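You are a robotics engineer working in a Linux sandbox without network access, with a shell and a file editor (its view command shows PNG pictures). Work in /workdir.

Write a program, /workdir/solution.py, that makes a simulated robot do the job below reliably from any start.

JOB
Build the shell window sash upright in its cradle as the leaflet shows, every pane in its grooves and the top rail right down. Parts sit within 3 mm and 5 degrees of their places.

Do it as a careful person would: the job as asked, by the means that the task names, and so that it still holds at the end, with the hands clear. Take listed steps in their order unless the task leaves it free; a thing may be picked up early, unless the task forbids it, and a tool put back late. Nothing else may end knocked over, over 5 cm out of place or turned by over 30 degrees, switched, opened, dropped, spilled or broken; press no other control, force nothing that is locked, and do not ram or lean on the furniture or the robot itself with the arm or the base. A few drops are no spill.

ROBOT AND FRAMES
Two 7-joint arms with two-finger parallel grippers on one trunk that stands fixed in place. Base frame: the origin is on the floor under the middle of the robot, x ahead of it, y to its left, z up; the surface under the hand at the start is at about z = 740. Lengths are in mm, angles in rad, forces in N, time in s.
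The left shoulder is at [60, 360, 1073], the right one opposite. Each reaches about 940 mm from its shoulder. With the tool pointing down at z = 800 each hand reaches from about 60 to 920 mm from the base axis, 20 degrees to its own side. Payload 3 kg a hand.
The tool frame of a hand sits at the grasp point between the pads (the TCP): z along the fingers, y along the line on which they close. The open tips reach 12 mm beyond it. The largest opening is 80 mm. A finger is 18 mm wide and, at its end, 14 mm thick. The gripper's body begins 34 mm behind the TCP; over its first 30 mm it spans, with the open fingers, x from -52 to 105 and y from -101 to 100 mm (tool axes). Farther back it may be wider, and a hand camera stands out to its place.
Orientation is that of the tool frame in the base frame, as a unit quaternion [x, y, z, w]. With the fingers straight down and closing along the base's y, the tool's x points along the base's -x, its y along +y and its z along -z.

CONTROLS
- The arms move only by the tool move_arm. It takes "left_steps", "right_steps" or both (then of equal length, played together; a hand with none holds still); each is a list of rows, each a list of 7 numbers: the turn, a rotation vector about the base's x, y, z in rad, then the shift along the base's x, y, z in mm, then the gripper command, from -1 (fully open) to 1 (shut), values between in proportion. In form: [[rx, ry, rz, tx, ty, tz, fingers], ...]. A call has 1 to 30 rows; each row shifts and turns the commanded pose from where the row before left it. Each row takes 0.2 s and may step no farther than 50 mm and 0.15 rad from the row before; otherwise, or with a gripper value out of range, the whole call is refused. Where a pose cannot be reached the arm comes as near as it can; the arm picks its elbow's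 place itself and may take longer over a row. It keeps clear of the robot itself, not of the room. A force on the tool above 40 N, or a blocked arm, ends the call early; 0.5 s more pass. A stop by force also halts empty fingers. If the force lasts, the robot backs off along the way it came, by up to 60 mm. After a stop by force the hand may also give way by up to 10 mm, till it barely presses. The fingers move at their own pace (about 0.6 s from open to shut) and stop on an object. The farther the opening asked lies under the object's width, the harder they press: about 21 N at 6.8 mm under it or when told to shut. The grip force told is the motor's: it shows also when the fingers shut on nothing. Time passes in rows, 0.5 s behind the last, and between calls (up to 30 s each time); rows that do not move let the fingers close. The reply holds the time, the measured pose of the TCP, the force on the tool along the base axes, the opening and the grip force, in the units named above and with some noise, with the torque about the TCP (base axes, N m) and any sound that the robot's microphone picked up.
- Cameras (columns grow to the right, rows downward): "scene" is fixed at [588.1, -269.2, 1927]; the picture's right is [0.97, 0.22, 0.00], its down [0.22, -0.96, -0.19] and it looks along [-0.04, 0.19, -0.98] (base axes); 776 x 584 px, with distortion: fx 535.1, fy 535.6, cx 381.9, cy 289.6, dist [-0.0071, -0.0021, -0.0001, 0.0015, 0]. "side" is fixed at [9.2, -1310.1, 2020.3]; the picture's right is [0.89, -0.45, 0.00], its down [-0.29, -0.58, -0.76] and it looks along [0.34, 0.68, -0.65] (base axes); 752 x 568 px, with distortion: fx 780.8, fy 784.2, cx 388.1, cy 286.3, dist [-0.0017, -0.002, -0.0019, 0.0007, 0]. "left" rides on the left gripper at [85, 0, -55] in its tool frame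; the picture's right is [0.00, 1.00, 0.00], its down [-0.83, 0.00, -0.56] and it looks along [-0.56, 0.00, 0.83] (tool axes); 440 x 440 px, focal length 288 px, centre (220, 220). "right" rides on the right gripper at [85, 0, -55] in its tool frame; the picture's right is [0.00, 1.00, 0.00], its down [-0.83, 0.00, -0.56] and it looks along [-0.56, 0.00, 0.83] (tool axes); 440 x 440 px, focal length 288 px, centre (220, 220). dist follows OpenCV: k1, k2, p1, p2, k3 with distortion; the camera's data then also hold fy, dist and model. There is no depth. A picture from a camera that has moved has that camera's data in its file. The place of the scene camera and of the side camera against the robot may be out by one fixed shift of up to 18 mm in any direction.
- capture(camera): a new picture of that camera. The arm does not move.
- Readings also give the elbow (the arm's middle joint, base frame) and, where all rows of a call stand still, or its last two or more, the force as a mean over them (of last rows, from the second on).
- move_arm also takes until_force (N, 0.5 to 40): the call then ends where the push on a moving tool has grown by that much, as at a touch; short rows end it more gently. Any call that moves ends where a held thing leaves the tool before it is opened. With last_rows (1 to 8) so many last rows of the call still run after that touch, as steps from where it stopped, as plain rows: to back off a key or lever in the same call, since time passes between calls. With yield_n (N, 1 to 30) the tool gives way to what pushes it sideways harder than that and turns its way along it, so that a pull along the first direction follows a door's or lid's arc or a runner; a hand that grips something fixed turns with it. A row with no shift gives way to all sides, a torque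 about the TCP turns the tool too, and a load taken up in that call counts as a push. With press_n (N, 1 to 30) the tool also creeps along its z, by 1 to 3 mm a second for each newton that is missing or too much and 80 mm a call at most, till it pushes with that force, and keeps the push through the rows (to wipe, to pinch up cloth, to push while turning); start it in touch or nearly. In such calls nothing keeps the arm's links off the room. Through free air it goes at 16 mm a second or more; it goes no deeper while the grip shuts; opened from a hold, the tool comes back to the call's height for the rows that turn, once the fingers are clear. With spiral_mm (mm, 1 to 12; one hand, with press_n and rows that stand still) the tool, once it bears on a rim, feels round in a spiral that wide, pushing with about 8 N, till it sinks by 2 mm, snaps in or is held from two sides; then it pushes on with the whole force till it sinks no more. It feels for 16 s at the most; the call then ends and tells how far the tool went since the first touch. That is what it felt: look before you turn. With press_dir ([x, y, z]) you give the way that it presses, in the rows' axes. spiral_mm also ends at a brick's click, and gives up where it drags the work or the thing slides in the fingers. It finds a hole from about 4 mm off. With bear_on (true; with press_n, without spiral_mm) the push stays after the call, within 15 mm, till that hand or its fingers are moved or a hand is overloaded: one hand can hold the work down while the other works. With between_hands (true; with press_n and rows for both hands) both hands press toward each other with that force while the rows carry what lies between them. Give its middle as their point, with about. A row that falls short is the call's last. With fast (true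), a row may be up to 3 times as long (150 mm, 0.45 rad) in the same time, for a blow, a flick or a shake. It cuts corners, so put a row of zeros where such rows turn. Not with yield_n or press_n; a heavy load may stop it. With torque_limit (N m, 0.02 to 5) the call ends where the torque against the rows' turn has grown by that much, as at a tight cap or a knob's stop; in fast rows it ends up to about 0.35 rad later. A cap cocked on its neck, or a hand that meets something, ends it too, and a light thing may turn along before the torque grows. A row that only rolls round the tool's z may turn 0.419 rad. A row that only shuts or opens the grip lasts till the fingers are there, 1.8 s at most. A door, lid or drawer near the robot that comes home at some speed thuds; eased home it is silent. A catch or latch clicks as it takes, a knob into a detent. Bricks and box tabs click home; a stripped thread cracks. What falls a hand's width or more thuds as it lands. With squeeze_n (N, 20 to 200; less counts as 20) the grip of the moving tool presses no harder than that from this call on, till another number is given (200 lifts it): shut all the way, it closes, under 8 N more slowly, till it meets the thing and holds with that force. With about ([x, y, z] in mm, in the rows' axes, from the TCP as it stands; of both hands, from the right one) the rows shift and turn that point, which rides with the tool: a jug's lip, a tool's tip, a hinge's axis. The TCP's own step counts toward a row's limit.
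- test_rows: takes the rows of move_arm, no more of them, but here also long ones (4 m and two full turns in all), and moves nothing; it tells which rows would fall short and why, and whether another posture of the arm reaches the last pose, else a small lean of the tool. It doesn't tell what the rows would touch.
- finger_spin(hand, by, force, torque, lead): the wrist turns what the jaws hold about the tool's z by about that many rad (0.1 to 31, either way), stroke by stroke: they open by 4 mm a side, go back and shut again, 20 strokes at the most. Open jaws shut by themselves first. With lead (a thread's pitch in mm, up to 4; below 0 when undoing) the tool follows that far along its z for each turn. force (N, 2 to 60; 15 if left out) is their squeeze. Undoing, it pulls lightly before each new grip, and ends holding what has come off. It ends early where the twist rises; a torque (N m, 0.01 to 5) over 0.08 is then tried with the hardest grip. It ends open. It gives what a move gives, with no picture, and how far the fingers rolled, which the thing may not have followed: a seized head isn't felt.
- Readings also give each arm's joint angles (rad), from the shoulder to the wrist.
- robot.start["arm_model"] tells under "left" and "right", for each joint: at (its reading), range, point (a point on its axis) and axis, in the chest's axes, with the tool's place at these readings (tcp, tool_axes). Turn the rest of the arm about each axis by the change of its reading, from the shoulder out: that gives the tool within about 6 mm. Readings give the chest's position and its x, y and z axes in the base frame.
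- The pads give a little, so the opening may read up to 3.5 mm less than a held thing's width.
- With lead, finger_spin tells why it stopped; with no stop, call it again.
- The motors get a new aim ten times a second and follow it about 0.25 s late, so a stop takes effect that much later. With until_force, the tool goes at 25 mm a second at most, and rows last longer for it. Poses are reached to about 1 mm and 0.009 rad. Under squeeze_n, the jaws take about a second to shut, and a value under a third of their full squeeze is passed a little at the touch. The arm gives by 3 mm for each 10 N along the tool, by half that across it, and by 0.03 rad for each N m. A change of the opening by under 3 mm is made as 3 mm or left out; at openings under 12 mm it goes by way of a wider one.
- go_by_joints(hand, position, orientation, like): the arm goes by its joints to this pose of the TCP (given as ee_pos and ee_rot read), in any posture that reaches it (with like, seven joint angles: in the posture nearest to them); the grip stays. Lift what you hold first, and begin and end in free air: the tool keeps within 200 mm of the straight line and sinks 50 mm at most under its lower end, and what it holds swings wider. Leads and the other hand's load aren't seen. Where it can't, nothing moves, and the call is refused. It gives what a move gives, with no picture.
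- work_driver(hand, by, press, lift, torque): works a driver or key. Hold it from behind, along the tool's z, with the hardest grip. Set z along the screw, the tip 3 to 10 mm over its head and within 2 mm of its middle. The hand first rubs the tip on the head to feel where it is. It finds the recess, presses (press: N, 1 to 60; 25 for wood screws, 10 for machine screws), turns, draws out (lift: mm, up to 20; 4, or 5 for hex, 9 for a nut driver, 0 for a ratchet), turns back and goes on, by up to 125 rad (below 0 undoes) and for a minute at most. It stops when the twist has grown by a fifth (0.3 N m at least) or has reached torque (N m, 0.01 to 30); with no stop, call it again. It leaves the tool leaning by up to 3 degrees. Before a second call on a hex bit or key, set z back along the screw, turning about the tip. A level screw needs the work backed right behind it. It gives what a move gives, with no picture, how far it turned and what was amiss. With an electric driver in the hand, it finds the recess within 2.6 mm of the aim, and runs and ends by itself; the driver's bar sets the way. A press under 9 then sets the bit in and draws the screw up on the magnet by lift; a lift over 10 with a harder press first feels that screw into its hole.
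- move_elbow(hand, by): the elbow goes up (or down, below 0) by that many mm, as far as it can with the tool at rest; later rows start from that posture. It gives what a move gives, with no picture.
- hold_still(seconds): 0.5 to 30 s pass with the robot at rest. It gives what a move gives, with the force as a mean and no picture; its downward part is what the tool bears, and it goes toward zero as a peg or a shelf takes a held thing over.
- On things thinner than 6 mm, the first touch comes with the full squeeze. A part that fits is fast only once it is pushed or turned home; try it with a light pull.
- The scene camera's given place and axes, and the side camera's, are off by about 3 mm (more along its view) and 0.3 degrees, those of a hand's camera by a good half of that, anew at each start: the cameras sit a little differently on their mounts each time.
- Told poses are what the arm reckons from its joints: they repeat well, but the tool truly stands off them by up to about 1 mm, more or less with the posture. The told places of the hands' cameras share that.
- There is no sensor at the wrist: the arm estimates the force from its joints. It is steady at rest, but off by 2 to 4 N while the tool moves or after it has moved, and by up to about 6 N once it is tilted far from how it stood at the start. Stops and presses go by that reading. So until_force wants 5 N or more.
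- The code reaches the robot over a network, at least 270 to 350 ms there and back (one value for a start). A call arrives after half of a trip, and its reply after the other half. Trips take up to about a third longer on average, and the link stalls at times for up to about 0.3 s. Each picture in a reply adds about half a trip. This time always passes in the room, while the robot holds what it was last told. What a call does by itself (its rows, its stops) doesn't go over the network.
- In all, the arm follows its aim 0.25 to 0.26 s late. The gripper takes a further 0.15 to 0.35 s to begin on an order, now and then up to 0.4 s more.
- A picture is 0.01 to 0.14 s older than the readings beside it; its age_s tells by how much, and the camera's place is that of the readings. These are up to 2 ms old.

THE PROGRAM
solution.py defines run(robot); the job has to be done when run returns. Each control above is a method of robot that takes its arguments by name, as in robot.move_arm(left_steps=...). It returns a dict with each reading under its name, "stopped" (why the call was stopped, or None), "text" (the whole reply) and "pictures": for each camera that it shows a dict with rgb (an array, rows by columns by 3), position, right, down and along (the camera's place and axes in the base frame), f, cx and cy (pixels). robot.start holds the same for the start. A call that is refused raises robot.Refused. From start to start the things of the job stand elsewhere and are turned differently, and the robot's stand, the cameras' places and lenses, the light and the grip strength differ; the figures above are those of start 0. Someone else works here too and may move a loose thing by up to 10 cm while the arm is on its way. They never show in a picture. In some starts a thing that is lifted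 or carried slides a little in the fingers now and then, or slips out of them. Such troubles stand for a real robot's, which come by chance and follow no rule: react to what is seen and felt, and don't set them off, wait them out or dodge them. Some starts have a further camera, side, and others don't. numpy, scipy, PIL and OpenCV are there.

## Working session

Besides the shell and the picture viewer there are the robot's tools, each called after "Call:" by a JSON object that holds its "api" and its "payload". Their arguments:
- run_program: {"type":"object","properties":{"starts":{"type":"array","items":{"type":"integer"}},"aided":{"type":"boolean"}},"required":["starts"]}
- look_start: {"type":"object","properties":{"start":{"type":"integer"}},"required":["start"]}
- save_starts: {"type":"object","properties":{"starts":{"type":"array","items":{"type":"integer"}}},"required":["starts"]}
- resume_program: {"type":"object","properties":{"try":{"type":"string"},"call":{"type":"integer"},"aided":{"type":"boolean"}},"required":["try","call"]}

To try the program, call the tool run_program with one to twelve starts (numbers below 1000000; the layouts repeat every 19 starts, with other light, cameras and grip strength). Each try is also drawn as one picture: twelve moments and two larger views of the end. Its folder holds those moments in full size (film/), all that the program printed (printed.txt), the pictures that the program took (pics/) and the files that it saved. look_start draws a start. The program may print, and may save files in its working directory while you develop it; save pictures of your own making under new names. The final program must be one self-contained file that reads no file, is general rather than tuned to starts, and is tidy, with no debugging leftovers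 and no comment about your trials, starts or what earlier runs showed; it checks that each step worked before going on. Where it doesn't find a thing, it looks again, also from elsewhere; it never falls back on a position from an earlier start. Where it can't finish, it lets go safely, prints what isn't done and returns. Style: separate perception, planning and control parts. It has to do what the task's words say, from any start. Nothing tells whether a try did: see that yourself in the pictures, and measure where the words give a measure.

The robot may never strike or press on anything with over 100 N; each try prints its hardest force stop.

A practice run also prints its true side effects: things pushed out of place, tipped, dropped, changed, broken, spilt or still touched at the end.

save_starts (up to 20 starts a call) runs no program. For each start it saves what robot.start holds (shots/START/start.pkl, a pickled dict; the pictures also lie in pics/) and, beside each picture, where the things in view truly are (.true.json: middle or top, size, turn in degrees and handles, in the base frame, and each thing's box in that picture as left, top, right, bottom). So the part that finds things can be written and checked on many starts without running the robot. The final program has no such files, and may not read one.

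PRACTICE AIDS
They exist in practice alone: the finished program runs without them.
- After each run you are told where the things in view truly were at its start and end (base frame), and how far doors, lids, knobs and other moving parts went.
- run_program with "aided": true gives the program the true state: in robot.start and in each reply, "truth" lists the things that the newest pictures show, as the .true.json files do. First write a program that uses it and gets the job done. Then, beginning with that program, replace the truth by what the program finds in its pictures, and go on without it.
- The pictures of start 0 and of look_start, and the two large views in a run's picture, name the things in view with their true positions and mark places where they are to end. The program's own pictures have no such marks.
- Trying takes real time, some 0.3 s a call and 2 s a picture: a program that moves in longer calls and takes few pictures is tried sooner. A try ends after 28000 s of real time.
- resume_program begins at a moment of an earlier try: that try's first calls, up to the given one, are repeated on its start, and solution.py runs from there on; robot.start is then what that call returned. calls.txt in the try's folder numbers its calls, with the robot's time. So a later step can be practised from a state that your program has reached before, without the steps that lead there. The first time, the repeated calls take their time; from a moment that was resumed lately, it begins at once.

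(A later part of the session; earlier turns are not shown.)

```bash
cd /workdir && cat src/31_plan.py src/40_hand.py
```

```text
# =============================================================================
# Planning: the job, and ways to take a part and to put it somewhere
# =============================================================================

LOOK_RISE = 75.0
FLIPS = [np.diag([x, y, x * y, 1.0]) for x in SIGNS for y in SIGNS]


class Place:
    """A part's place in the cradle's frame, the level at which it enters, and how far it may slide down unheld."""

    def __init__(self, name, kind, pose, mouth, slide):
        self.name, self.kind, self.pose, self.slide = name, kind, pose, slide
        outline = apply(pose, SHAPES[kind].corners)
        self.entry = mouth - outline[:, 2].min()
        self.rise = self.entry + 14.0 + 0.05 * np.ptp(outline[:, 0])
        self.play = 5.0 if kind == "pane" else 1.8
        self.flips = [flip for flip in FLIPS if kind != "stile" or flip[2, 2] > 0]

    def path(self, lift, attempt):
        """The part's poses on its way in, in the cradle's frame; each attempt aims a little differently."""
        along, across = ((0, 0), (0, 0), (1.2, 0), (-1.2, 0), (0, 1.5), (0, -1.5), (2.4, 0), (-2.4, 0))[attempt % 8]
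        stations = [(0, self.rise - 4, 0), (0, lift or -1.5, 0)]
        if self.kind == "bar":
            # A bar has no lead-in: one end dips past its shoulder and nudges that upright, then the other follows.
            side, level = SIGNS[attempt % 2], SHOULDER + SHAPES["bar"].high[2]
            stations = [(-side, self.rise - 4, 5 * side), (-side, level, 5 * side), (side, level, 5 * side),
                        (side, level - 5, 2 * side), (0, level - 9, 0), (0, lift, 0)]
        centre = self.pose[:3, 3] + (along, across, 0)
        return [moved_to(turn(y=deg(dip)) @ self.pose, *(centre + (x, 0, z))) for x, z, dip in stations]


def leaflet_steps():
    cheeks, rail_top = 35.0, 43.0
    middle = rail_top + SHOULDER
    tips = middle + UPRIGHT_HALF
    openings = list(enumerate((114.0, 38.0, -38.0, -114.0), 1))

    def standing(x):
        """An upright's pose, with a groove toward the middle."""
        return shift(x, 0, middle) @ turn(y=-np.pi / 2 if x > 0 else np.pi / 2)

    return [
        [Place("bottom rail", "rail", shift(z=rail_top - RAIL_HALF[2]), cheeks, 8.0)],
        [Place(f"stile {k}", "stile", standing(x), rail_top, 12.0) for k, x in ((1, 157.0), (2, -157.0))],
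        [Place(f"mullion {k}", "mullion", standing(x), rail_top, 14.0) for k, x in ((1, 76.0), (2, 0.0), (3, -76.0))],
        [Place(f"lower pane {k}", "pane", shift(x, 0, middle - 36.7), tips, 80.0) for k, x in openings],
        [Place(f"short bar {k}", "bar", shift(x, 0, middle), tips, 62.0) for k, x in openings],
        [Place(f"upper pane {k}", "pane", shift(x, 0, middle + 36.7), tips, 24.0) for k, x in openings],
        [Place("top rail", "rail", shift(z=middle + SHOULDER + RAIL_HALF[2]), tips, 12.0)],
    ]


class World:
    """The fixtures, the loose parts, and the parts built in by their places."""

    def __init__(self, fixtures, loose=(), built=()):
        self.fixtures, self.loose, self.built = fixtures, list(loose), dict(built)
        self.cradle = fixtures["cradle"]
        self.wall = fixtures["leaflet"].centre[0] + 205
        self.lane = self.cradle.centre[0] - 150

    def things(self, but=()):
        return [thing for thing in [*self.fixtures.values(), *self.loose, *self.built.values()] if thing not in but]

    def goal(self, place):
        return self.cradle.pose @ place.pose

    def on_bench(self, part):
        """Whether a part lies well within the part of the table that is this job's."""
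        low = apply(part.pose, part.shape.corners).min(0) - self.cradle.centre
        return low[0] > -280 and low[1] > -560

    def move_sash(self, pose):
        self.cradle.pose = pose
        for place, part in self.built.items():
            part.pose = self.goal(place)

    def later(self, places, loose):
        """The world once these places are filled as well, with these parts still loose."""
        return World(self.fixtures, loose, {**self.built, **{place: Thing(place.kind, self.goal(place)) for place in places}})

    def changed(self, part, *others):
        """The world without this loose part, and with the others."""
        return World(self.fixtures, [thing for thing in self.loose if thing is not part] + list(others), self.built)

    def room(self, but=()):
        return Room(self.things(but), self.wall)


def grips(part, aside):
    """(cost, tool pose) of the grips on a part: those for building it in, or any for setting it aside."""
    top = part.top - TABLE
    tilts = [(abs(tilt) / 5, tilt) for tilt in (0, 10, -10, 20, -20, 30, -30, 40, -40)]
    if part.kind == "pane":
        options = [(cost, 0, top - 6, tilt, 0) for cost, tilt in tilts[:7]]
    elif part.kind == "rail":
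        options = [(cost + abs(x) / 8 + extra, x, top - depth, tilt, 0) for cost, tilt in tilts[:7]
                   for x in (0, 20, -20, 38, -38) for extra, depth in ((0, 11), (4, -3))]
    elif part.kind == "bar":
        options = [(cost + 4 * across, 0, 0, tilt, across) for cost, tilt in tilts for across in (0, 1)] if aside else [(0, 0, 0, 0, 0)]
    elif aside:
        options = [(cost + abs(x) / 20, x, top - 10, tilt, 0) for cost, tilt in tilts for x in (0, 30, -30, 55, -55)]
    else:
        options = [(abs(tilt - 45) / 3 + abs(x - 59) / 4, x, 0, tilt, 0) for tilt in (33, 39, 45, 48) for x in (55, 59, 63)]
    for (cost, x, height, tilt, across), end in itertools.product(options, (0, np.pi)):
        tool = turn(z=end + across * np.pi / 2) @ tool_pose((x, 0, 0), 0, deg(tilt))
        lowest = apply(tool, hand_shape(40).corners)[:, 2].min()
        yield cost, spot_of(part.pose) @ raised(tool, max(height, 2.2 - lowest))


def touches(point):
    """(cost, tool pose) of the ways to set the shut fingertips down on a point."""
    tilts = [0] + [sign * tilt for tilt in (15, 25, 35, 45, 62) for sign in SIGNS]
    for tilt, roll, yaw in itertools.product(tilts, (0, 12, -12, 22, -22), range(0, 360, 15)):
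        tool = tool_pose((0, 0, 0), deg(yaw), deg(tilt)) @ turn(x=deg(roll))
        tips = apply(tool, fingers_shape(0).corners)
        lowest = tips[tips[:, 2] < tips[:, 2].min() + 0.5].mean(0)
        yield (abs(tilt) + 1.5 * abs(roll)) / 10, shift(*(point - lowest)) @ tool


class Way:
    """How a hand takes a part, and where it lets go of it."""

    def __init__(self, part, side, take):
        self.part, self.side, self.take = part, side, take
        self.in_hand = inverse(take) @ part.pose
        self.width = np.ptp(apply(self.in_hand, part.shape.corners)[:, 1])
        self.opening = self.place = self.goal = self.hover = self.put = None
        self.cost = self.lift = 0.0
        self.drags = False


class Planner:
    """Chooses hands, grips and free spots."""

    def __init__(self, arms):
        self.arms = arms
        self.failed = []

    def doubt(self, way):
        """The cost of a way for being like those that went wrong."""
        misses = [difference(way.take, other.take) for other in self.failed if other.side == way.side]
        return 5.0 * sum(norm(miss[:3]) < 15 and norm(miss[3:]) < 0.15 for miss in misses)

    def strain(self, side, poses, room):
        """The cost of bringing an arm to these poses: infinite where it can't get there."""
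        arm, cost = self.arms[side], 0.0
        for pose in poses:
            joints = arm.posture(pose)
            if joints is None or room.arm_gap(arm.balls(joints)) < 12:
                return np.inf
            cost = max(cost, 12 * (0.3 - arm.slack(joints)) + max(0.0, 1.2 - joints[3]))
        return cost

    @staticmethod
    def crowding(gap):
        return np.inf if gap < 3 else 1.5 * max(0.0, 7 - gap)

    def taking(self, way, room):
        """The cost of taking the part this way; sets the opening."""
        cost = self.strain(way.side, [way.take, raised(way.take, LOOK_RISE)], room)
        if cost == np.inf:
            return cost
        options = []
        for extra, spare in ((0, 26), (2, 14)):
            opening = round(min(way.width + spare, 80))
            gap = min(room.gap(hand_shape(opening), raised(way.take, by)) for by in (0, 15, 35, 55, LOOK_RISE))
            options.append((extra + self.crowding(gap), opening))
        extra, way.opening = min(options)
        return cost + extra

    @staticmethod
    def least_lift(way, tool, slide, room):
        """How far above this tool pose the hand has to let go, to stay clear; None if that is more than the slide."""
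        hand = hand_shape(round(min(way.width + 12, 80)))
        return next((by for by in np.arange(max(0.0, slide - 34), slide + 1, 2) if room.gap(hand, raised(tool, by)) >= 3), None)

    def putting(self, way, goals, rise, slide, room):
        """The cost of bringing the part to the best of the goals; sets where the hand lets go."""
        best, hand = np.inf, hand_shape(round(min(way.width + 12, 80)))
        for goal in goals:
            tool = goal @ inverse(way.in_hand)
            if tool[2, 2] > -0.5 or self.arms[way.side].posture(raised(tool, rise)) is None:
                continue
            lift = self.least_lift(way, tool, slide, room)
            if lift is None:
                continue
            put = raised(tool, lift)
            cost = self.strain(way.side, [put, raised(tool, rise), raised(put, 70)], room) + lift / 4
            cost += self.crowding(min(room.gap(hand, raised(put, by)) for by in (8 if lift else 0, 15, 30, 50)))
            cost += 0.5 * abs(wrap(yaw_of(put) - yaw_of(way.take)))
            if cost < best:
                best, way.goal, way.hover, way.put, way.lift = cost, goal, raised(tool, rise), put, lift
        return best

    def laying(self, way, pose, room):
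        """The cost of laying the part down at the pose, either way round."""
        return self.putting(way, [pose, spot_of(pose) @ HALF_TURN @ inverse(spot_of(pose)) @ pose], 45.0, 0.0, room)

    def passable(self, way):
        """Whether the joints let the arm go from its rest to the part, and on with it."""
        arm = self.arms[way.side]
        joints = arm.passage(arm.posture(arm.rest), arm.rest, raised(way.take, LOOK_RISE), way.take)
        return joints is not None and (way.put is None or arm.passage(joints, way.take, way.hover, way.put) is not None)

    def best_way(self, world, parts, aside, putting):
        """The cheapest way to take one of the parts and put it as putting(way, room) says; None if there is none."""
        room, best = world.room(), None
        rooms = {part: world.room([part]) for part in parts}
        options = sorted(((cost, part, take) for part in parts for cost, take in grips(part, aside)), key=lambda one: one[0])
        for (cost, part, take), side in itertools.product(options, SIDES):
            if best and cost >= best.cost - best.lift / 4 - 1.5:
                break
            way = Way(part, side, take)
            way.cost = cost + self.doubt(way) + self.taking(way, room)
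            if way.cost < (best.cost if best else np.inf):
                way.cost += putting(way, rooms[part])
                best = way if way.cost < (best.cost if best else np.inf) and self.passable(way) else best
        return best

    def into(self, world, parts, place):
        """A way to build one of the parts in at the place."""
        goals = [world.goal(place) @ flip for flip in place.flips]
        way = self.best_way(world, parts, False, lambda one, room: self.putting(one, goals, place.rise, place.slide - 2, room))
        if way:
            way.place = place
        return way

    def off_table(self, world, part):
        """A way to take the part at all."""
        return self.best_way(world, [part], True, lambda way, room: 0.0)

    @staticmethod
    def free_spots(world, part):
        """Poses on the bare table, in front of the sash and to its right, at which the part could lie."""
        x, y = world.cradle.centre[:2]
        wish = {"rail": (x - 175, y), "bar": (x - 140, y)}.get(part.kind, (min(x - 70, 530), y - 350))
        resting = inverse(spot_of(part.pose)) @ part.pose
        room, spots = world.room([part]), []
        for dx, dy, angle in itertools.product(range(-245, 150, 35), range(-490, 300, 35), (90, 0, 45, 135)):
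            pose = shift(x + dx, y + dy, TABLE) @ turn(z=deg(angle)) @ resting
            if world.on_bench(Thing(part.kind, pose)):
                spots.append((norm(pose[:2, 3] - wish) + 25 * (angle != 90) + 60 * ((dx + dy) % 2), len(spots), pose))
        return (pose for _, _, pose in sorted(spots) if room.gap(part.shape, pose, table=False) > 32)

    def aside(self, world, part, suits):
        """A way to lay the part on a free spot that suits(part as it would lie there)."""
        if self.off_table(world, part) is None:
            return None
        for pose in itertools.islice(self.free_spots(world, part), 240):
            if suits(Thing(part.kind, pose)):
                way = self.best_way(world, [part], True, lambda one, room: self.laying(one, pose, room))
                if way:
                    return way
        return None

    def drag(self, world, part):
        """A way to slide the part, under the shut fingertips, to where it can be taken."""
        room, hand, half = world.room([part]), hand_shape(0), part.shape.high[0]
        offsets = (0, -0.3 * half, 0.3 * half, -0.6 * half, 0.6 * half) if half > 50 else (0, -14, 14)
        options = [(cost + 3 * abs(x) / half, tool) for x in offsets
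                   for cost, tool in touches(apply(spot_of(part.pose), (x, 0, part.top - TABLE)))]
        starts = (
            (side, tool) for (_, tool), side in itertools.product(sorted(options, key=lambda one: one[0]), SIDES)
            if all(room.gap(hand, raised(tool, by)) >= 6 for by in (0, 30, LOOK_RISE))
            and self.strain(side, [raised(tool, -4), raised(tool, LOOK_RISE)], room) < 3.5)
        starts = list(itertools.islice(starts, 12))
        least = min(room.gap(part.shape, part.pose, table=False) - 1, 6.0)
        for length, angle in itertools.product((40, 70, 100, 135), deg([180, 200, 160, 225, 135, 250, 110, 270, 90])):
            steps = [shift(by * np.cos(angle), by * np.sin(angle)) for by in np.linspace(0, length, length // 12 + 1)[1:]]
            moved = Thing(part.kind, steps[-1] @ part.pose)
            if starts and world.on_bench(moved) and all(room.gap(part.shape, s @ part.pose, table=False) > least for s in steps):
                after = self.off_table(world.changed(part, moved), moved)
                for side, tool in starts if after and after.cost < 9 else ():
                    poses = [step @ tool for step in steps] + [raised(steps[-1] @ tool, LOOK_RISE)]
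                    if all(room.gap(hand, pose) >= 5 for pose in poses) and self.strain(side, poses, room) < 4:
                        way = Way(part, side, tool)
                        way.drags, way.opening, way.goal, way.hover, way.put = True, 30, moved.pose, poses[-1], poses[-2]
                        if self.passable(way) and not self.doubt(way):
                            return way
        return None

    def handy(self, world, part, place):
        """A way to lay the part where it can be taken easily for the place."""
        def suits(moved):
            way = self.into(world.changed(part, moved), [moved], place)
            return way is not None and self.taking(way, world.changed(part, moved).room()) < 2.5
        return self.aside(world, part, suits)

    def freeing(self, world, part):
        """A move toward getting at a part that can't be taken: it is dragged out, or a neighbour makes way."""
        way = self.drag(world, part)
        others = [other for other in world.loose if other is not part and other.kind != "pane"]
        for other in sorted(others, key=lambda one: norm(one.centre - part.centre))[:4]:
            if way is None and (self.off_table(world.changed(other), part) or self.drag(world.changed(other), part)):
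                way = self.aside(world, other, lambda moved: norm(moved.centre - part.centre) > 220)
        return way

    def next_way(self, world, places):
        """The next move of a step: a part into a place, else a part to a handy spot, else one that frees a part."""
        parts = sorted((part for part in world.loose if part.kind == places[0].kind), key=lambda part: part.centre[0])
        ways = itertools.chain(
            (self.into(world, parts, place) for place in places),
            (self.handy(world, part, places[0]) for part in parts if part.kind != "pane"),
            (self.freeing(world, part) for part in parts if part.kind != "pane" and not self.off_table(world, part)))
        return next(filter(None, ways), None)

    def clearing(self, world, steps):
        """A move, if one is needed, that gets a part away from where the sash would shut it in."""
        for index, places in reversed(list(enumerate(steps))):
            kinds = {step[0].kind for step in steps[index:]}
            standing = [place for step in steps[:index] for place in step] + places[:-1]
            for part in world.loose:
                if part.kind == places[0].kind != "pane":
                    others = [thing for thing in world.loose if thing.kind in kinds - {part.kind}]
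                    later = self.off_table(world.later(standing, others + [part]), part)
                    if later is None or later.cost > 9:
                        def suits(moved):
                            way = self.off_table(world.later(standing, others + [moved]), moved)
                            return way is not None and way.cost < 1.5
                        way = self.aside(world, part, suits)
                        if way is None and later is None and not self.off_table(world, part):
                            way = self.freeing(world, part)
                        if way:
                            return way
        return None

    def pressing(self, world, part, point, depth):
        """A side and a tool pose with which the shut fingertips can push a point of a built part down; None if there is none."""
        room = world.room([part])
        for (_, tool), side in itertools.product(sorted(touches(point), key=lambda one: one[0]), SIDES[::1 if point[1] > 0 else -1]):
            poses = [raised(tool, by) for by in np.arange(-depth, 90, 10)]
            if all(room.gap(hand_shape(0), pose) >= 4 for pose in poses) and self.strain(side, poses[::3], room) < 2:
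                return side, tool
        return None


def viewpoint(target, distance, yaw, slope):
    """The tool pose whose camera looks at the target, along the yaw and by the slope off the vertical."""
    camera = tool_pose((0, 0, 0), yaw, np.arctan2(0.5607, 0.828) - slope) @ CAMERA_IN_TOOL
    camera[:3, 3] = target - distance * camera[:3, 2]
    return camera @ inverse(CAMERA_IN_TOOL)


# =============================================================================
# Control: the hands
# =============================================================================

class Setback(Exception):
    """A move or a check did not work out."""


class Hand:
    """Moves one hand, and knows what it holds."""

    def __init__(self, robot, side, readings):
        self.robot, self.side, self.readings = robot, side, readings
        self.arm = Arm(robot.start, side)
        self.mount = camera_mount(robot.start["pictures"][side], self.width)
        self.aim, self.opening = self.pose, 80.0
        self.part = self.in_hand = None

    @property
    def pose(self):
        pose = shift(*self.readings[self.side + "_ee_pos"])
        pose[:3, :3] = Rotation.from_quat(self.readings[self.side + "_ee_rot"]).as_matrix()
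        return pose

    @property
    def joints(self):
        return np.array(self.readings[self.side + "_joint angles"])

    @property
    def width(self):
        return self.readings[self.side + "_grip_width"]

    @property
    def parked(self):
        return norm((self.pose - self.arm.rest)[:3, 3]) < 10

    @property
    def drift(self):
        """How far the arm has strayed from its elbow-up posture."""
        joints = self.arm.posture(self.pose)
        return 0.0 if joints is None else np.abs(joints - self.joints).max()

    def bodies(self):
        """The hand and its load as (shape, pose in the tool frame)."""
        hand = [(hand_shape(round(max(self.width, self.opening))), np.eye(4))]
        return hand + ([(self.part.shape, self.in_hand)] if self.part else [])

    def look(self):
        picture = self.robot.capture(camera=self.side)["pictures"][self.side]
        return View(picture, self.mount, self.width)

    def row_to(self, pose):
        """The row that brings the aim to the pose, in the figures that the robot takes."""
        spin, step = rotvec(pose @ inverse(self.aim)).round(4), (pose - self.aim)[:3, 3].round(1)
        self.aim = moved_to(turn(*spin) @ self.aim, *(self.aim[:3, 3] + step))
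        return spin.tolist() + step.tolist() + [1 - self.opening / 40]

    def follow(self, poses, **options):
        """Runs through the poses.  Returns why it ended early, or None."""
        for first in range(0, len(poses), 30):
            rows = [self.row_to(pose) for pose in poses[first:first + 30]]
            try:
                reply = self.robot.move_arm(**{self.side + "_steps": rows}, **options)
            except self.robot.Refused as refusal:
                self.aim = self.pose
                raise Setback(f"a move was refused: {refusal}") from None
            self.readings.update(reply)
            trouble = reply["stopped"] or ("out of reach" if "out of reach" in reply["text"] else None)
            trust = 1.0 if trouble else 0.0 if options else 0.25
            self.aim = self.aim @ twist(trust * difference(self.aim, self.pose))
            if self.part and self.width < (0.3 if self.part.kind == "pane" else 8.0):
                kind, self.part = self.part.kind, None
                raise Setback(f"the {kind} slipped out of the {self.side} hand")
            if trouble:
                return trouble
        return None

    def move(self, poses):
        trouble = self.follow(poses)
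        if trouble:
            raise Setback(f"the {self.side} arm was stopped: {trouble}")

    def go(self, pose, step=20.0):
        self.move(line(self.aim, pose, step))

    def feel(self, poses, force):
        """Goes slowly through the poses, but stops at a touch.  Returns how far short of the last it is."""
        self.follow([pose for a, b in chain([self.aim] + poses) for pose in line(a, b, 5.0, 0.03)], until_force=force)
        return norm((self.pose - poses[-1])[:3, 3])

    def set_fingers(self, opening):
        self.opening = opening
        self.follow([self.aim])

    def straighten(self):
        """Brings the elbow back up."""
        pose = self.pose
        try:
            self.readings.update(self.robot.go_by_joints(
                hand=self.side, position=pose[:3, 3].tolist(), like=self.arm.posture(pose).tolist(),
                orientation=Rotation.from_matrix(pose[:3, :3]).as_quat().tolist()))
        except self.robot.Refused:
            self.readings.update(self.robot.move_elbow(hand=self.side, by=300))
        self.aim = self.pose


class Hands:
    """Takes the two hands about, clear of the things and of each other."""

    def __init__(self, robot):
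        readings = dict(robot.start)
        self.both = {side: Hand(robot, side, readings) for side in SIDES}
        self.world = None

    def __getitem__(self, side):
        return self.both[side]

    def __iter__(self):
        return iter(self.both.values())

    def other(self, hand):
        return self.both[other_side(hand.side)]

    def room(self, hand, things=True):
        other = self.other(hand)
        return Room(self.world.things() if self.world and things else [], self.world.wall if self.world else 1000.0,
                    other.pose, other.arm.balls(other.joints))

    def route(self, hand, pose):
        lane = self.world.lane if self.world else 450.0
        return find_route(hand.arm, hand.joints, hand.aim, pose, self.room(hand), hand.bodies(), lane)

    def travel(self, hand, pose):
        """Goes to the pose; if no route is clear, the other hand makes way, and then this one starts from its rest."""
        poses = self.route(hand, pose)
        for one in (self.other(hand), hand):
            if poses is None and self.park(one):
                poses = self.route(hand, pose)
        if poses is None:
            raise Setback(f"no clear route for the {hand.side} hand")
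        hand.move(poses)

    def park(self, hand):
        """Brings a hand to its rest.  Tells whether there was a route."""
        poses = [] if hand.parked else self.route(hand, hand.arm.rest)
        if poses is None:
            return False
        hand.move(poses)
        if hand.drift > 0.35:
            hand.straighten()
        return True

    def make_room(self, hand, poses):
        """Parks the other hand if it is near where this one is to work."""
        room = self.room(hand, things=False)
        postures = [joints for joints in map(hand.arm.posture, poses) if joints is not None]
        gaps = [room.gap(hand_shape(80), pose, table=False) for pose in poses]
        if min(gaps + [room.arm_gap(hand.arm.balls(joints)) - 20 for joints in postures]) < 30:
            self.park(self.other(hand))

    def look(self, hand):
        view, other = hand.look(), self.other(hand)
        view.screens.append((hand_shape(round(other.width)), other.pose))
        return view

    def look_at(self, hand, target, stances):
        """A picture of the target from the first (distance, yaw, slope) that the hand can get to, or None."""
        room, tries = self.room(hand), 0
        hand.opening = 80.0
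        for distance, yaw, slope in stances:
            pose = viewpoint(np.array(target, float), distance, deg(yaw), deg(slope))
            joints = hand.arm.posture(pose)
            if joints is not None and room.gap(hand_shape(80), pose) > 30 and room.arm_gap(hand.arm.balls(joints)) > 30:
                poses, tries = self.route(hand, pose), tries + 1
                if poses:
                    hand.move(poses)
                    return self.look(hand)
                if tries == 3:
                    self.park(hand)
                if tries == 8:
                    break
        return None
```

```bash
cd /workdir && cat src/41_eyes.py src/42_job.py dev/hook.py dev/replay.py dev/sub.py dev/resume.py dev/p1.py
```

```text
# =============================================================================
# Control: looking
# =============================================================================

STOCK = ["rail"] * 2 + ["stile"] * 2 + ["mullion"] * 3 + ["bar"] * 4
OVERVIEW = {"right": [(480, -60), (790, -60), (790, -460), (480, -460)], "left": [(480, 330), (790, 330)]}
FROM_ABOVE = [(450, 0, 10), (450, 0, 20), (450, 0, 30)]
ASLANT = [(distance, yaw, slope) for distance in (430, 500) for slope in (25, 35) for yaw in (40, -40, 20, -20)]
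FROM_THE_FRONT = sorted(itertools.product((320, 350, 390, 440), (0, 8, 15, 22, 30, 42, 55), (70, 63, 77, 55)),
                        key=lambda stance: (stance[0] - 320) / 60 + stance[1] / 12 + abs(stance[2] - 70) / 14)


class Lookout:
    """Takes the pictures that keep the belief about the world true."""

    def __init__(self, hands):
        self.hands = hands

    @property
    def world(self):
        return self.hands.world

    def overview(self, stances):
        views = []
        for side, targets in OVERVIEW.items():
            hand = self.hands[side]
            self.hands.park(self.hands.other(hand))
            views += [self.hands.look_at(hand, (x, y, TABLE), stances) for x, y in targets]
        return [view for view in views if view]

    def survey(self):
        """Finds the fixtures and the parts."""
        views = []
        for stances in (FROM_ABOVE, ASLANT):
            views += self.overview(stances)
            fixtures = find_fixtures(views)
            if len(fixtures) == 3:
                fixtures["margin"] = Thing("margin", fixtures["cradle"].pose)
                panes = [Thing("pane", fixtures["rack"].pose @ slot) for slot in RACK_SLOTS]
                self.hands.world = World(fixtures, panes)
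                self.take_stock(views)
                if not self.missing():
                    return
        if self.world is None:
            raise Setback("the cradle, the rack or the leaflet was not found")

    def missing(self):
        """The kinds of the wooden parts whose whereabouts are unknown."""
        kinds = list(STOCK)
        for part in self.world.things() + [hand.part for hand in self.hands if hand.part]:
            if part.kind in kinds:
                kinds.remove(part.kind)
        return kinds

    def take_stock(self, views):
        """Strikes off the wooden parts that are not where they were, and looks for all that are missing."""
        world = self.world
        for part in [part for part in world.loose if part.kind != "pane"]:
            fit = look_closer(part, views, world.things())
            if fit.good(0.6, 30):
                part.pose = fit.pose
            elif fit.count >= 30:
                world.loose.remove(part)
        world.loose += find_wood(views, self.missing(), world.things())

    def search(self, point):
        """Looks round a point, and then everywhere, till no wooden part is missing."""
        hand = self.hands["left" if point[1] > 0 else "right"]
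        self.hands.park(self.hands.other(hand))
        views = [self.hands.look_at(hand, (*point[:2], TABLE), [(400, 0, 10)] + FROM_ABOVE + ASLANT)]
        views = [view for view in views if view]
        self.take_stock(views)
        for stances in (FROM_ABOVE, ASLANT):
            if self.missing():
                views += self.overview(stances)
                self.take_stock(views)

    def align(self, view):
        """Sets a view right against what stands of the sash.  Tells whether that worked."""
        world = self.world
        members = [(part.shape, place.pose) for place, part in world.built.items() if part.kind != "pane"]
        screens = [part for part in world.built.values() if part.kind == "pane"] + [world.cradle] * bool(members)
        screens = screens_of(screens) + [(hand.part.shape, hand.pose @ hand.in_hand) for hand in self.hands if hand.part]
        return align_view(view, Shape.joined(members or [(world.cradle.shape, np.eye(4))]), world.cradle.pose, screens)

    def watch(self, hand, place, skip=0):
        """A picture of a place from the front."""
        target = self.world.goal(place)[:3, 3] + (0, 0, 0.5 * place.rise - 30 * (place.kind in ("stile", "mullion")))
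        stances = [(distance, -OUTWARD[hand.side] * yaw, slope) for distance, yaw, slope in FROM_THE_FRONT if yaw >= skip]
        view = self.hands.look_at(hand, target, stances)
        if view:
            self.align(view)
        return view

    def locate_held(self, hand, place, attempt):
        """Where the held part is against the sash, as a pose in the tool frame."""
        outside = self.watch(self.hands.other(hand), place, 22 * (attempt % 3 == 2))
        own = self.hands.look(hand)
        aligned = self.align(own)
        views = [outside] if outside else []
        if hand.part.kind != "pane" and (aligned or not views):
            views.append(own)
        if not views:
            return hand.in_hand
        fit = fit_held(hand.part, own.tool @ hand.in_hand, own.tool, views, screens_of(self.world.things()))
        if not fit.good(0.55, 20):
            return None
        hand.in_hand = inverse(own.tool) @ fit.pose
        return inverse(hand.pose) @ fit.pose

    def height(self, hand, place):
        """How far a built part stands above its place; None if the hand's camera can't find it there."""
        heights = []
        for skip in (None, 22, 0):
            view = self.hands.look(hand) if skip is None else self.watch(hand, place, skip)
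            if view and (skip is not None or self.align(view)):
                height = height_above(self.world.built[place], place.entry + 4, view, self.world.things())
                heights += [] if height is None else [height]
            if len(heights) == 2 or min(heights, default=np.inf) < place.play:
                break
        return min(heights, default=None)


# =============================================================================
# Control: the job
# =============================================================================

class Builder:
    """Works through the leaflet's steps."""

    def __init__(self, robot):
        self.hands = Hands(robot)
        self.lookout = Lookout(self.hands)
        self.planner = Planner({hand.side: hand.arm for hand in self.hands})
        self.steps = leaflet_steps()

    @property
    def world(self):
        return self.hands.world

    # ---- loose parts ----

    def approach(self, way):
        """Brings the hand over the part and looks again.  Returns the tool pose at which to take it."""
        hand, part = self.hands[way.side], way.part
        if hand.drift > 0.6:
            self.hands.park(hand)
        self.hands.make_room(hand, [raised(way.take, LOOK_RISE), way.take])
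        hand.opening = way.opening
        self.hands.travel(hand, raised(way.take, LOOK_RISE))
        fit = look_closer(part, [self.hands.look(hand)], self.world.things())
        if not fit.good(0.6):
            self.world.loose.remove(part)
            raise Setback(f"a {part.kind} was not where it had been")
        part.pose = fit.pose
        return part.pose @ inverse(way.in_hand)

    def take(self, way):
        hand, part = self.hands[way.side], way.part
        take = self.approach(way)
        hand.go(raised(take, 32))
        trouble = "the fingers met something on the way down"
        if hand.feel([take], 9) < 2.5:
            hand.set_fingers(0)
            trouble = None if hand.width > 0.35 and -3.6 < hand.width - way.width < 2 else "the fingers closed amiss"
        if trouble:
            hand.set_fingers(max(way.opening, min(hand.width + 10, 80)))
            hand.go(raised(take, LOOK_RISE))
            raise Setback(f"{trouble} at a {part.kind}")
        hand.part, hand.in_hand = part, way.in_hand
        self.world.loose.remove(part)

    def release(self, hand):
        hand.part = None
        hand.set_fingers(min(hand.width + 12, 80))
        hand.go(raised(hand.aim, 70), 35.0)

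    def lay_down(self, way):
        hand = self.hands[way.side]
        self.hands.make_room(hand, [way.hover, way.put])
        self.hands.travel(hand, way.hover)
        hand.feel([raised(way.put, -0.5)], 8)
        way.part.pose = way.goal
        self.world.loose.append(way.part)
        self.release(hand)

    def drag(self, way):
        hand = self.hands[way.side]
        touch = self.approach(way)
        hand.set_fingers(0)
        hand.go(raised(touch, 15))
        hand.feel([raised(touch, -6)], 7)
        pressed = moved_to(touch, z=hand.pose[2, 3] - 3)
        if abs(hand.pose[2, 3] - touch[2, 3]) < 5:
            hand.go(pressed)
            hand.follow(line(hand.aim, moved_to(way.put, z=pressed[2, 3]), 8.0))
            way.part.pose = shift(*(hand.pose - touch)[:2, 3]) @ way.part.pose
        hand.go(raised(hand.aim, LOOK_RISE))
        self.lookout.search(way.part.centre)

    # ---- building ----

    def build_in(self, way):
        hand, place, world = self.hands[way.side], way.place, self.world
        flip = inverse(world.goal(place)) @ way.goal
        self.hands.make_room(hand, [way.hover, way.put])
        self.hands.travel(hand, way.hover)
        for attempt in range(8):
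            in_hand = self.lookout.locate_held(hand, place, attempt)
            if in_hand is None:
                continue
            seat = world.goal(place) @ flip @ inverse(in_hand)
            lift = self.planner.least_lift(way, seat, place.slide, world.room())
            if lift is None:
                raise Setback(f"the {place.name} lies badly in the hand")
            hand.feel([world.cradle.pose @ pose @ flip @ inverse(in_hand) for pose in place.path(lift, attempt)], 12)
            if hand.pose[2, 3] - seat[2, 3] < place.slide + 1:
                way.part.pose = world.goal(place)
                world.built[place] = way.part
                self.release(hand)
                return self.seat(place, self.hands.other(hand))
            hand.go(moved_to(hand.aim, z=seat[2, 3] + place.rise), 10.0)
        raise Setback(f"the {place.name} did not go in")

    def seat(self, place, watcher):
        """Checks that a part is right down, and presses it if it is not."""
        for attempt in range(3):
            height = self.lookout.height(watcher, place)
            if height is None:
                del self.world.built[place]
                raise Setback(f"the {place.name} is not in its place")
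            if height < place.play or attempt == 2:
                return
            watcher = self.hands.other(self.press(place, height) or self.hands.other(watcher))

    def press(self, place, height):
        """Presses a built part down with the shut fingertips.  Returns the hand that did it, if one could."""
        part, hand = self.world.built[place], None
        for x in (114.0, -114.0, 38.0) if place.kind == "rail" else (0.0,):
            point = moved_to(self.world.cradle.pose @ shift(x) @ place.pose, z=part.top + height)[:3, 3]
            found = self.planner.pressing(self.world, part, point, height + 3)
            if found:
                hand, tool = self.hands[found[0]], found[1]
                self.hands.make_room(hand, [raised(tool, 80), tool])
                hand.opening = 0.0
                self.hands.travel(hand, raised(tool, 80))
                hand.go(raised(tool, 15))
                hand.feel([raised(tool, -height - 7)], 7 if place.kind == "pane" else 20)
                hand.go(raised(tool, 80))
        return hand

    # ---- the order of things ----

    def attempt(self, way):
        """Makes one move of the job; if it goes wrong, frees the hand and finds out how things lie."""
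        hand = self.hands[way.side]
        try:
            if way.drags:
                self.drag(way)
            else:
                self.take(way)
                (self.build_in if way.place else self.lay_down)(way)
        except Setback as setback:
            print(setback)
            self.planner.failed.append(way)
            point = (hand.pose if "slipped" in str(setback) else way.part.pose)[:3, 3]
            if hand.part:
                self.put_back(way)
            self.lookout.search(point)

    def put_back(self, way):
        """Lays a held part down where it came from, or else on a free spot."""
        world, way.in_hand = self.world, self.hands[way.side].in_hand
        for pose in itertools.chain([way.part.pose], itertools.islice(self.planner.free_spots(world, way.part), 60)):
            if self.planner.laying(way, pose, world.room()) < np.inf:
                return self.lay_down(way)
        raise Setback(f"there is no spot on which to put the {way.part.kind} down")

    def build(self):
        if self.world is None:
            self.lookout.survey()
        for index, places in enumerate(self.steps):
            for _ in range(4 * len(places) + 10):
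                empty = [place for place in places if place not in self.world.built]
                if not empty:
                    break
                way = self.planner.clearing(self.world, self.steps[index:]) if index in (1, 2) and empty == places else None
                way = way or self.planner.next_way(self.world, empty)
                if way is None:
                    raise Setback(f"no way to the {empty[0].name}")
                self.attempt(way)
            else:
                raise Setback(f"too many setbacks at the {places[0].name}")
        for hand in self.hands:
            self.hands.park(hand)


def run(robot):
    builder = Builder(robot)
    try:
        builder.build()
    except Setback as setback:
        print("Not done:", setback)


# ---- development logging ----
import pickle as _pk, time as _time, traceback as _tb, inspect as _insp, base64 as _b64, zlib as _zl
_plain_run = run
_LOG = open('log.txt', 'w'); _EV = open('events.pkl', 'wb'); _N = [0]; _T = [0.0]; _TRUTH = [None]; _W0 = _time.time(); _STATE = None; _STOP = None
np.set_printoptions(precision=1, suppress=True, linewidth=220)
def _log(*a):
    print(f'[{_N[0]} t{_T[0]:.0f}]', *a, file=_LOG, flush=True)
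def _ev(*a):
    _pk.dump((_N[0],) + a, _EV); _EV.flush()
class _Done(Exception): pass
_print = print
def print(*a, **k):
    _print(*a, **k)
    if not k: _print(f'[{_N[0]} t{_T[0]:.0f}] PRINT', *a, file=_LOG, flush=True)
class _Robot:
    def __init__(s, r):
        s.r = r; s.start = r.start; s.Refused = r.Refused
        if _STATE: s.start = {**_STATE['start'], **{k: v for k, v in r.start.items() if k != 'pictures'}}; _N[0] = _STATE['n']
        _ev('start', s.start)
    def __getattr__(s, name):
        def call(**k):
            _N[0] += 1
            try: r = getattr(s.r, name)(**k)
            except s.Refused as e: _log('REFUSED', name, e); raise
            _T[0] = r.get('time', _T[0]); _ev('call', name, k, r)
            if r.get('truth'): _TRUTH[0] = r['truth']
            extra = [l[:110] for l in r['text'].split('\n') if not l.startswith(('left_', 'right_', 'time', 'chest', 'left joints', 'right joints', 'taken', 'truth', 'hardest press')) and 'stops so far' not in l]
            if name != 'capture' and (r.get('stopped') or extra): _log(name, {a: b for a, b in k.items() if 'steps' not in a and a not in ('like', 'position', 'orientation')}, '|'.join(extra)[:300])
            return r
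        return call
def _truth(kind, p):
    near = [x for x in (_TRUTH[0] or []) if kind in x['name'] and norm(np.array(x['centre']) - p) < 25]
    return f" truth-fit {np.array(near[0]['centre']) - p}" if near else ''
_fit = fit_shape
def fit_shape(shape, guess, sigma, views, screens=(), search=True):
    f = _fit(shape, guess, sigma, views, screens, search)
    kind = next((k for k, v in SHAPES.items() if v is shape), 'sash'); who = _insp.stack(0)[1].function
    if len(views) <= 2 and who not in ('fit_lying', '<listcomp>', 'find_fixtures'):
        d = difference(guess, f.pose)
        _log(' fit', who, kind, f'v{len(views)} {f.support:.2f}/{f.count}', (f.pose - guess)[:3, 3], np.degrees(guess[:3, :3] @ d[3:]), _truth(kind, f.pose[:3, 3]))
        _ev('fit', who, kind, guess, f.pose, [v.pose for v in views], f.support)
    return f
def _wrap(cls, name, before=None, after=None):
    g = getattr(cls, name)
    def f(self, *a, **k):
        if before: before(self, *a, **k)
        try: r = g(self, *a, **k)
        except Setback as e:
            if not getattr(e, 'seen', 0): e.seen = 1; _log('SETBACK', e)
            raise
        if after: after(self, r, *a, **k)
        return r
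    setattr(cls, name, f)
def _state(s):
    w = s.world
    return dict(n=_N[0], fixtures={k: t.pose for k, t in w.fixtures.items()}, loose=[(t.kind, t.pose) for t in w.loose], built=[p.name for p in w.built],
                hands={h.side: (h.mount, h.aim, h.opening) for h in s.hands})
def _way(s, w):
    what = w.place.name if w.place else f'{"drag" if w.drags else "aside"} {w.part.kind} to {w.goal[:3, 3]}'
    _log('==', what, w.side, 'from', w.part.centre, f'tilt {np.degrees(np.arccos(min(1, -w.take[2, 2]))):.0f} cost {w.cost:.1f} lift {w.lift} open {w.opening} cpu {_time.process_time():.0f} wall {_time.time() - _W0:.0f}')
    _ev('state', _state(s))
    if _STOP and _STOP in what: raise _Done
def _restore(s, r, robot):
    if _STATE:
        places = {p.name: p for step in s.steps for p in step}
        w = s.hands.world = World({k: Thing(k, p) for k, p in _STATE['fixtures'].items()}, [Thing(*x) for x in _STATE['loose']])
        for n in _STATE['built']: w.built[places[n]] = Thing(places[n].kind, w.goal(places[n]))
        for h in s.hands: h.mount, h.aim, h.opening = _STATE['hands'][h.side]
def _stock(s, r, *a):
    _log('stock', ' '.join(f'{t.kind}{t.centre.round()}' for t in s.world.things() if t.kind not in ('pane', 'margin') and t not in s.world.built.values()), 'missing', s.missing())
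_wrap(Builder, '__init__', None, _restore)
_wrap(Builder, 'attempt', _way)
_wrap(Builder, 'press', lambda s, p, h: _log('PRESS', p.name, h))
_wrap(Lookout, 'take_stock', None, _stock)
_wrap(Lookout, 'height', None, lambda s, r, h, p: _log(' height', p.name, r if r is None else round(r, 1)))
_wrap(Lookout, 'watch', None, lambda s, r, h, p, *a: _log(' watch', r and (r.eye, np.degrees(np.arctan2(r.pose[1, 2], r.pose[0, 2])).round())))
_wrap(Hand, 'feel', None, lambda s, r, p, f: _log(' feel', f, (s.pose - p[-1])[:3, 3], np.degrees(rotvec(s.pose @ inverse(p[-1]))), 'F', s.readings[s.side + '_ft_force']))
_wrap(Hand, 'set_fingers', None, lambda s, r, o: o or _log(' fingers', s.width, s.readings[s.side + '_grip_force']))
def run(robot):
    try: _plain_run(_Robot(robot))
    except _Done: pass
    except Exception: _log(_tb.format_exc()); print(_tb.format_exc()[-600:])
    _log('end wall', round(_time.time() - _W0))
"""replay.py RUN...: reruns a run's own solution.py on its recorded replies, and saves the arguments of its perception calls."""
from ev import *
import os,builtins
def record(run):
    E=events(run); d=glob.glob(f'/workdir/runs/{run}*')[0]
    src=open(d+'/solution.py').read().split('# ---- development logging')[0]; ns={'print':lambda *a:0}; exec(compile(src,'old','exec'),ns)
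    calls=[e for e in E if e[1]=='call']; pos=[0]; N=[0]; out=[]
    class End(BaseException): pass
    class R:
        start=E[0][2]
        class Refused(Exception): pass
        def __getattr__(s,name):
            def call(**k):
                if pos[0]>=len(calls): raise End
                e=calls[pos[0]]
                if e[0]!=N[0]+1: N[0]+=1; raise R.Refused('x')
                pos[0]+=1; N[0]=e[0]
                if e[2]!=name: print('diverged at',e[0],e[2],name); raise End
                return e[4]
            return call
    vi=ns['View'].__init__
    def init(s,*a,**k): vi(s,*a,**k); s.n=N[0]
    ns['View'].__init__=init
    def enc(x):
        if isinstance(x,ns['View']): return ('V',x.n,x.pose.copy(),x.tool.copy(),enc(x.screens))
        if isinstance(x,ns['Thing']): return ('T',x.kind,x.pose.copy(),id(x))
        if isinstance(x,ns['Shape']):
            k=next((k for k,v in ns['SHAPES'].items() if v is x),None); return ('S',k,None if k else x.solids)
        if isinstance(x,ns['Fit']): return (x.pose,x.support,x.count)
        if isinstance(x,(list,tuple)): return [enc(y) for y in x]
        return x
    for name in('look_closer','fit_held','height_above','find_wood'):
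        def w(f,name):
            def g(*a):
                A=enc(a); r=f(*a); out.append((N[0],name,A,enc(r))); return r
            return g
        ns[name]=w(ns[name],name)
    try: ns['run'](R())
    except End: pass
    pickle.dump(out,open(d+'/cases.pkl','wb')); print(run,len(out),N[0],len(calls))
def cases(S,run,name):
    E=events(run); P={e[0]:list(e[4]['pictures'].values())[0] for e in E if e[1]=='call' and e[2]=='capture'}; del E
    import functools
    base=functools.lru_cache(12)(lambda n:S['View'](P[n]))
    for n,nm,A,r in pickle.load(open(glob.glob(f'/workdir/runs/{run}*')[0]+'/cases.pkl','rb')):
        if nm!=name: continue
        T={}
        def dec(x):
            if isinstance(x,tuple) and isinstance(x[0],str):
                if x[0]=='V':
                    import copy; v=copy.copy(base(x[1])); v.n,v.pose,v.tool,v.screens=x[1],x[2],x[3],dec(x[4]); return v
                if x[0]=='T': return T.setdefault(x[3],S['Thing'](x[1],x[2]))
                if x[0]=='S': return S['SHAPES'][x[1]] if x[1] else S['Shape'](x[2])
            return [dec(y) for y in x] if isinstance(x,list) else x
        yield n,dec(A),dec(r) if nm=='find_wood' else r
if __name__=='__main__':
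    for r in sys.argv[1:]: record(r)
def sub(p,a,b):
    p='/workdir/'+p; s=open(p).read(); assert s.count(a)==1,(p,a,s.count(a)); open(p,'w').write(s.replace(a,b))
def between(p,a,b,new):
    p='/workdir/'+p; s=open(p).read(); i=s.index(a); j=s.index(b,i) if b else len(s); open(p,'w').write(s[:i]+new+s[j:])
"""resume.py RUN N [stop]: build solution.py to go on from the state logged at call N of RUN."""
from ev import *
import base64,zlib,os
E=events(sys.argv[1]); st=[e[2] for e in E if e[1]=='state' and e[0]==int(sys.argv[2])][0]
start=E[0][2]; st['start']={k:v for k,v in start.items() if k not in('truth',)}
st['start']['pictures']={k:{**v,'rgb':v['rgb'][:8,:8]} for k,v in start['pictures'].items() if k in('left','right')}
open('/tmp/extra.py','w').write(f"_STATE=_pk.loads(_zl.decompress(_b64.b64decode({base64.b64encode(zlib.compress(pickle.dumps(st)))!r})))\n"+(f"_STOP={sys.argv[3]!r}\n" if len(sys.argv)>3 else '')+(open(sys.argv[4]).read() if len(sys.argv)>4 else ''))
os.system('/workdir/mk.sh /tmp/extra.py')
from sv import *
import time
S=load_src(); globals().update(S)
np.set_printoptions(precision=0,suppress=True,linewidth=200)
def load_world(s):
    fx,W=pickle.load(open(f'/workdir/dev/world_{s}.pkl','rb')); fx={k:Thing(k,spot_of(v)) for k,v in fx.items()}
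    fx['margin']=Thing('margin',fx['cradle'].pose)
    loose=[Thing(k,shift(*c)@turn(z=deg(y))) for k,c,y in truth(s) if k in('rail','stile','mullion')]
    loose+=[Thing(k,raised(spot_of(p),7)) for k,p in W if k=='bar']
    if s==5: loose.append(Thing('bar',shift(745,-187,747)@turn(z=deg(17))))
    loose+=[Thing('pane',fx['rack'].pose@r) for r in RACK_SLOTS]
    return World(fx,loose)
def desc(w):
    t=np.degrees(np.arccos(min(1,-w.take[2,2])))
    return f"{(w.place.name.replace(' ','')[0]+w.place.name[-1]) if w.place else ('DRAG' if w.drags else '>')+w.part.kind+str(w.goal[:2,3])}:{w.side[0]}{t:.0f}c{w.cost-w.lift/4:.0f}"+(f'^{w.lift:.0f}' if w.lift else '')
def dry(s,world=None,brief=False):
    st=pickle.load(open(f'/workdir/shots/{s}/start.pkl','rb')); arms={h:Arm(st,h) for h in SIDES}; P=Planner(arms); world=world or load_world(s); steps=leaflet_steps(); out=[]; t=time.time(); slow=0
    def do(w):
        arm=arms[w.side]; park=tool_pose((260,520*OUTWARD[w.side],1080)); look=raised(w.take,LOOK_RISE)
        r1=find_route(arm,arm.posture(park),park,look,world.room(),[(hand_shape(w.opening),np.eye(4))],world.lane)
        hov=w.hover
        r2=w.drags or find_route(arm,arm.posture(w.take),w.take,hov,world.room([w.part]),[(hand_shape(round(w.width)),np.eye(4)),(w.part.shape,w.in_hand)],world.lane)
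        if r2 is None:
            B=[(hand_shape(round(w.width)),np.eye(4)),(w.part.shape,w.in_hand)]; R=world.room([w.part])
            out.append(f"(park {find_route(arm,arm.posture(w.take),w.take,park,R,B,world.lane) is not None} {find_route(arm,arm.posture(park),park,hov,R,B,world.lane) is not None})")
        w.part.pose=w.goal
        if w.place: world.loose.remove(w.part); world.built[w.place]=w.part
        up=raised(w.put,70)
        r3=find_route(arm,arm.posture(up),up,park,world.room(),[(hand_shape(round(min(80,w.width+12))),np.eye(4))],world.lane)
        bad=''.join(f'!R{k}' for k,r in enumerate((r1,r2,r3)) if r is None)
        if bad or not brief or not w.place: out.append(desc(w)+bad)
    for i,places in enumerate(steps):
        for k in range(16):
            todo=[p for p in places if p not in world.built]
            if not todo: break
            t0=time.time()
            w=P.clearing(world,steps[i:]) if i in(1,2) and todo==places else None
            w=w or P.next_way(world,todo); slow=max(slow,time.time()-t0)
            if not w: out.append('FAIL '+todo[0].name); world=world.later(todo,world.loose); break
            do(w)
        else: out.append('LOOP')
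    print(s,f'{time.time()-t:.0f}s/{slow:.0f}',' '.join(out),flush=True)
if __name__=='__main__':
  for s in map(int,sys.argv[2:]): dry(s,brief=sys.argv[1]=='b')
```

```bash
cd /workdir && cat dev/k3.py dev/pv.py dev/ev.py dev/lg.sh dev/util.py dev/sv.py; ls runs; ls runs/009_start33 runs/009_start33/film; cat runs/009_start33/printed.txt | head -30
```

```text
from ev import *
S=load_src(); globals().update(S)
ims=[]
for s,cam in((0,'side'),(0,'scene')):
    st=pickle.load(open(f'/workdir/shots/{s}/start.pkl','rb')); v=View(st['pictures'][cam]); im=cv2.resize(st['pictures'][cam]['rgb'][:,:,::-1].copy(),None,fx=2,fy=2)
    for h in SIDES:
        a=Arm(st,h); B=a.balls(np.array(st[h+'_joint angles']))
        for b,r in zip(B,Arm.BALLS):
            c=v.project(b); cv2.circle(im,tuple((c*2).astype(int)),int(2*r*v.focal[0]/((b-v.eye)@v.pose[:3,2])),(0,255,0),1)
    ims.append(im[:1130,:900])
cv2.imwrite('../v/a.png',np.hstack(ims))
"""pv.py RUN scale n... : pictures with the last fits of that call drawn on."""
from ev import *
S=load_src(); globals().update(S); E=events(sys.argv[1]); sc=float(sys.argv[2]); ims=[]
for n in map(int,sys.argv[3:]):
    p=pic(E,n); im=cv2.resize(p['rgb'][:,:,::-1].copy(),None,fx=sc,fy=sc,interpolation=cv2.INTER_CUBIC); v=View(p)
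    last={}
    for e in E:
        if e[1]=='fit' and e[0] in(n,n+1) and e[3]!='sash':
            for vp in e[6]:
                if norm(vp[:3,3]-v.eye)<12: last[(e[3],tuple((e[4][:3,3]/25).round()))]=(e[3],e[5],vp)
    for k,pose,vp in list(last.values())[-6:]:
        v.pose=vp; P=apply(pose,SHAPES[k].points[::2]); P=P[v.sees(P,[(SHAPES[k],pose)])]
        for q in v.project(P): cv2.circle(im,tuple(np.rint((q+.5)*sc-.5).astype(int)),0,(0,255,0),-1)
    if p['down'][2]>0.5: im=im[::-1,::-1].copy()
    cv2.putText(im,str(n),(5,20),0,0.7,(0,0,255),2); ims.append(im)
mont(ims,'../v/a.png',2 if len(ims) in(2,4) else 3,1)
from util import *
def events(run):
    f=open(glob.glob(f'/workdir/runs/{run}*/events.pkl')[0],'rb'); out=[]
    try:
        while True: out.append(pickle.load(f))
    except EOFError: return out
def pic(E,n):
    return next(list(e[4]['pictures'].values())[0] for e in E if e[0]==n and e[1]=='call')
def crop(S,p,point,half=60,sc=4):
    v=S['View'](p); c=v.project(np.array(point,float)); 
    M=np.array([[sc,0,half*sc-c[0]*sc],[0,sc,half*sc-c[1]*sc]]); im=cv2.warpAffine(p['rgb'][:,:,::-1].copy(),M,(2*half*sc,2*half*sc),flags=cv2.INTER_CUBIC)
    return im[::-1,::-1].copy() if p['down'][2]>0 else im
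#!/bin/bash
# lg.sh RUN FROM TO [all]
f=$(ls -d /workdir/runs/*$1)/log.txt
if [ -n "$4" ]; then cat $f; else grep -v " fit align_view\| fit height_by\| watch \| fit fit " $f; fi | grep -v "} hardest press\|fit look_closer.*0.00/0" | awk -F'[][ ]' -v a=$2 -v b=$3 '!/^\[/ || ($2>=a && $2<=b)' | cut -c1-${W:-175}
import pickle,glob,numpy as np,cv2,sys,json
sys.path.insert(0,'/workdir/dev')
from mont import mont
def load_src(upto='99'):
    ns={}
    for f in sorted(glob.glob('/workdir/src/*.py')):
        if f.split('/')[-1][:2]<=upto: exec(compile(open(f).read(),f,'exec'),ns)
    return ns
def cap(run,n):
    r=pickle.load(open(glob.glob(f'/workdir/runs/{run}*/cap_{n:03d}*')[0],'rb')); return list(r['pictures'].values())[0]
def overlay(S,view,items,sc=2,screens=()):
    im=cv2.resize(view.rgb[:,:,::-1].astype('u1'),None,fx=sc,fy=sc,interpolation=cv2.INTER_CUBIC)
    for shape,pose in items:
        p=S['Probes'](shape,pose,view,list(screens)+[i for i in items if i[1] is not pose],4)
        if not p.count: continue
        miss,w=S['match_edges']([p])
        for q,m,ww in zip(p.pixels,miss,w):
            c=(0,255,0) if ww>0 and abs(m)<0.9 else (0,0,255)
            cv2.circle(im,tuple(np.rint(((q+0.5)*sc-0.5)*16).astype(int)),12,c,-1,cv2.LINE_AA,4)
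    return im
from util import *
def survey(s):
    return pickle.load(open(glob.glob(f'/workdir/runs/00[56]_start{s}/survey.pkl')[0],'rb'))
KIND={'sash rail':'rail','sash stile':'stile','sash mullion':'mullion','short bar':'bar','shell pane':'pane'}
def truth(s):
    out=[]
    for f in glob.glob(f'/workdir/shots/{s}/pics/*.true.json'):
        for t in json.load(open(f))['things']:
            k=(KIND.get(t['name'],t['name']),tuple(t['centre']),t['yaw'])
            if k not in out: out.append(k)
    return out
002_start0
003_start0
004_start0
005_start0
005_start1
005_start10
005_start11
005_start2
005_start3
005_start4
005_start5
005_start6
005_start7
005_start8
005_start9
006_start12
006_start13
006_start14
006_start15
006_start16
006_start17
006_start18
007_start4
008_start4
009_start20
009_start24
009_start26
009_start33
runs/009_start33:
calls.txt
cases.pkl
events.pkl
film
film.png
log.txt
pics
printed.txt
solution.py

runs/009_start33/film:
00_0s.png
01_25s.png
02_78s.png
03_105s.png
04_134s.png
05_193s.png
06_243s.png
07_341s.png
08_426s.png
09_529s.png
10_734s.png
11_806s.png
the rail slipped out of the right hand
the stile 1 did not go in
the stile 1 did not go in
the stile 1 did not go in
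the stile 1 did not go in
the stile 1 did not go in
the stile 1 did not go in
Not done: the stile slipped out of the right hand
```

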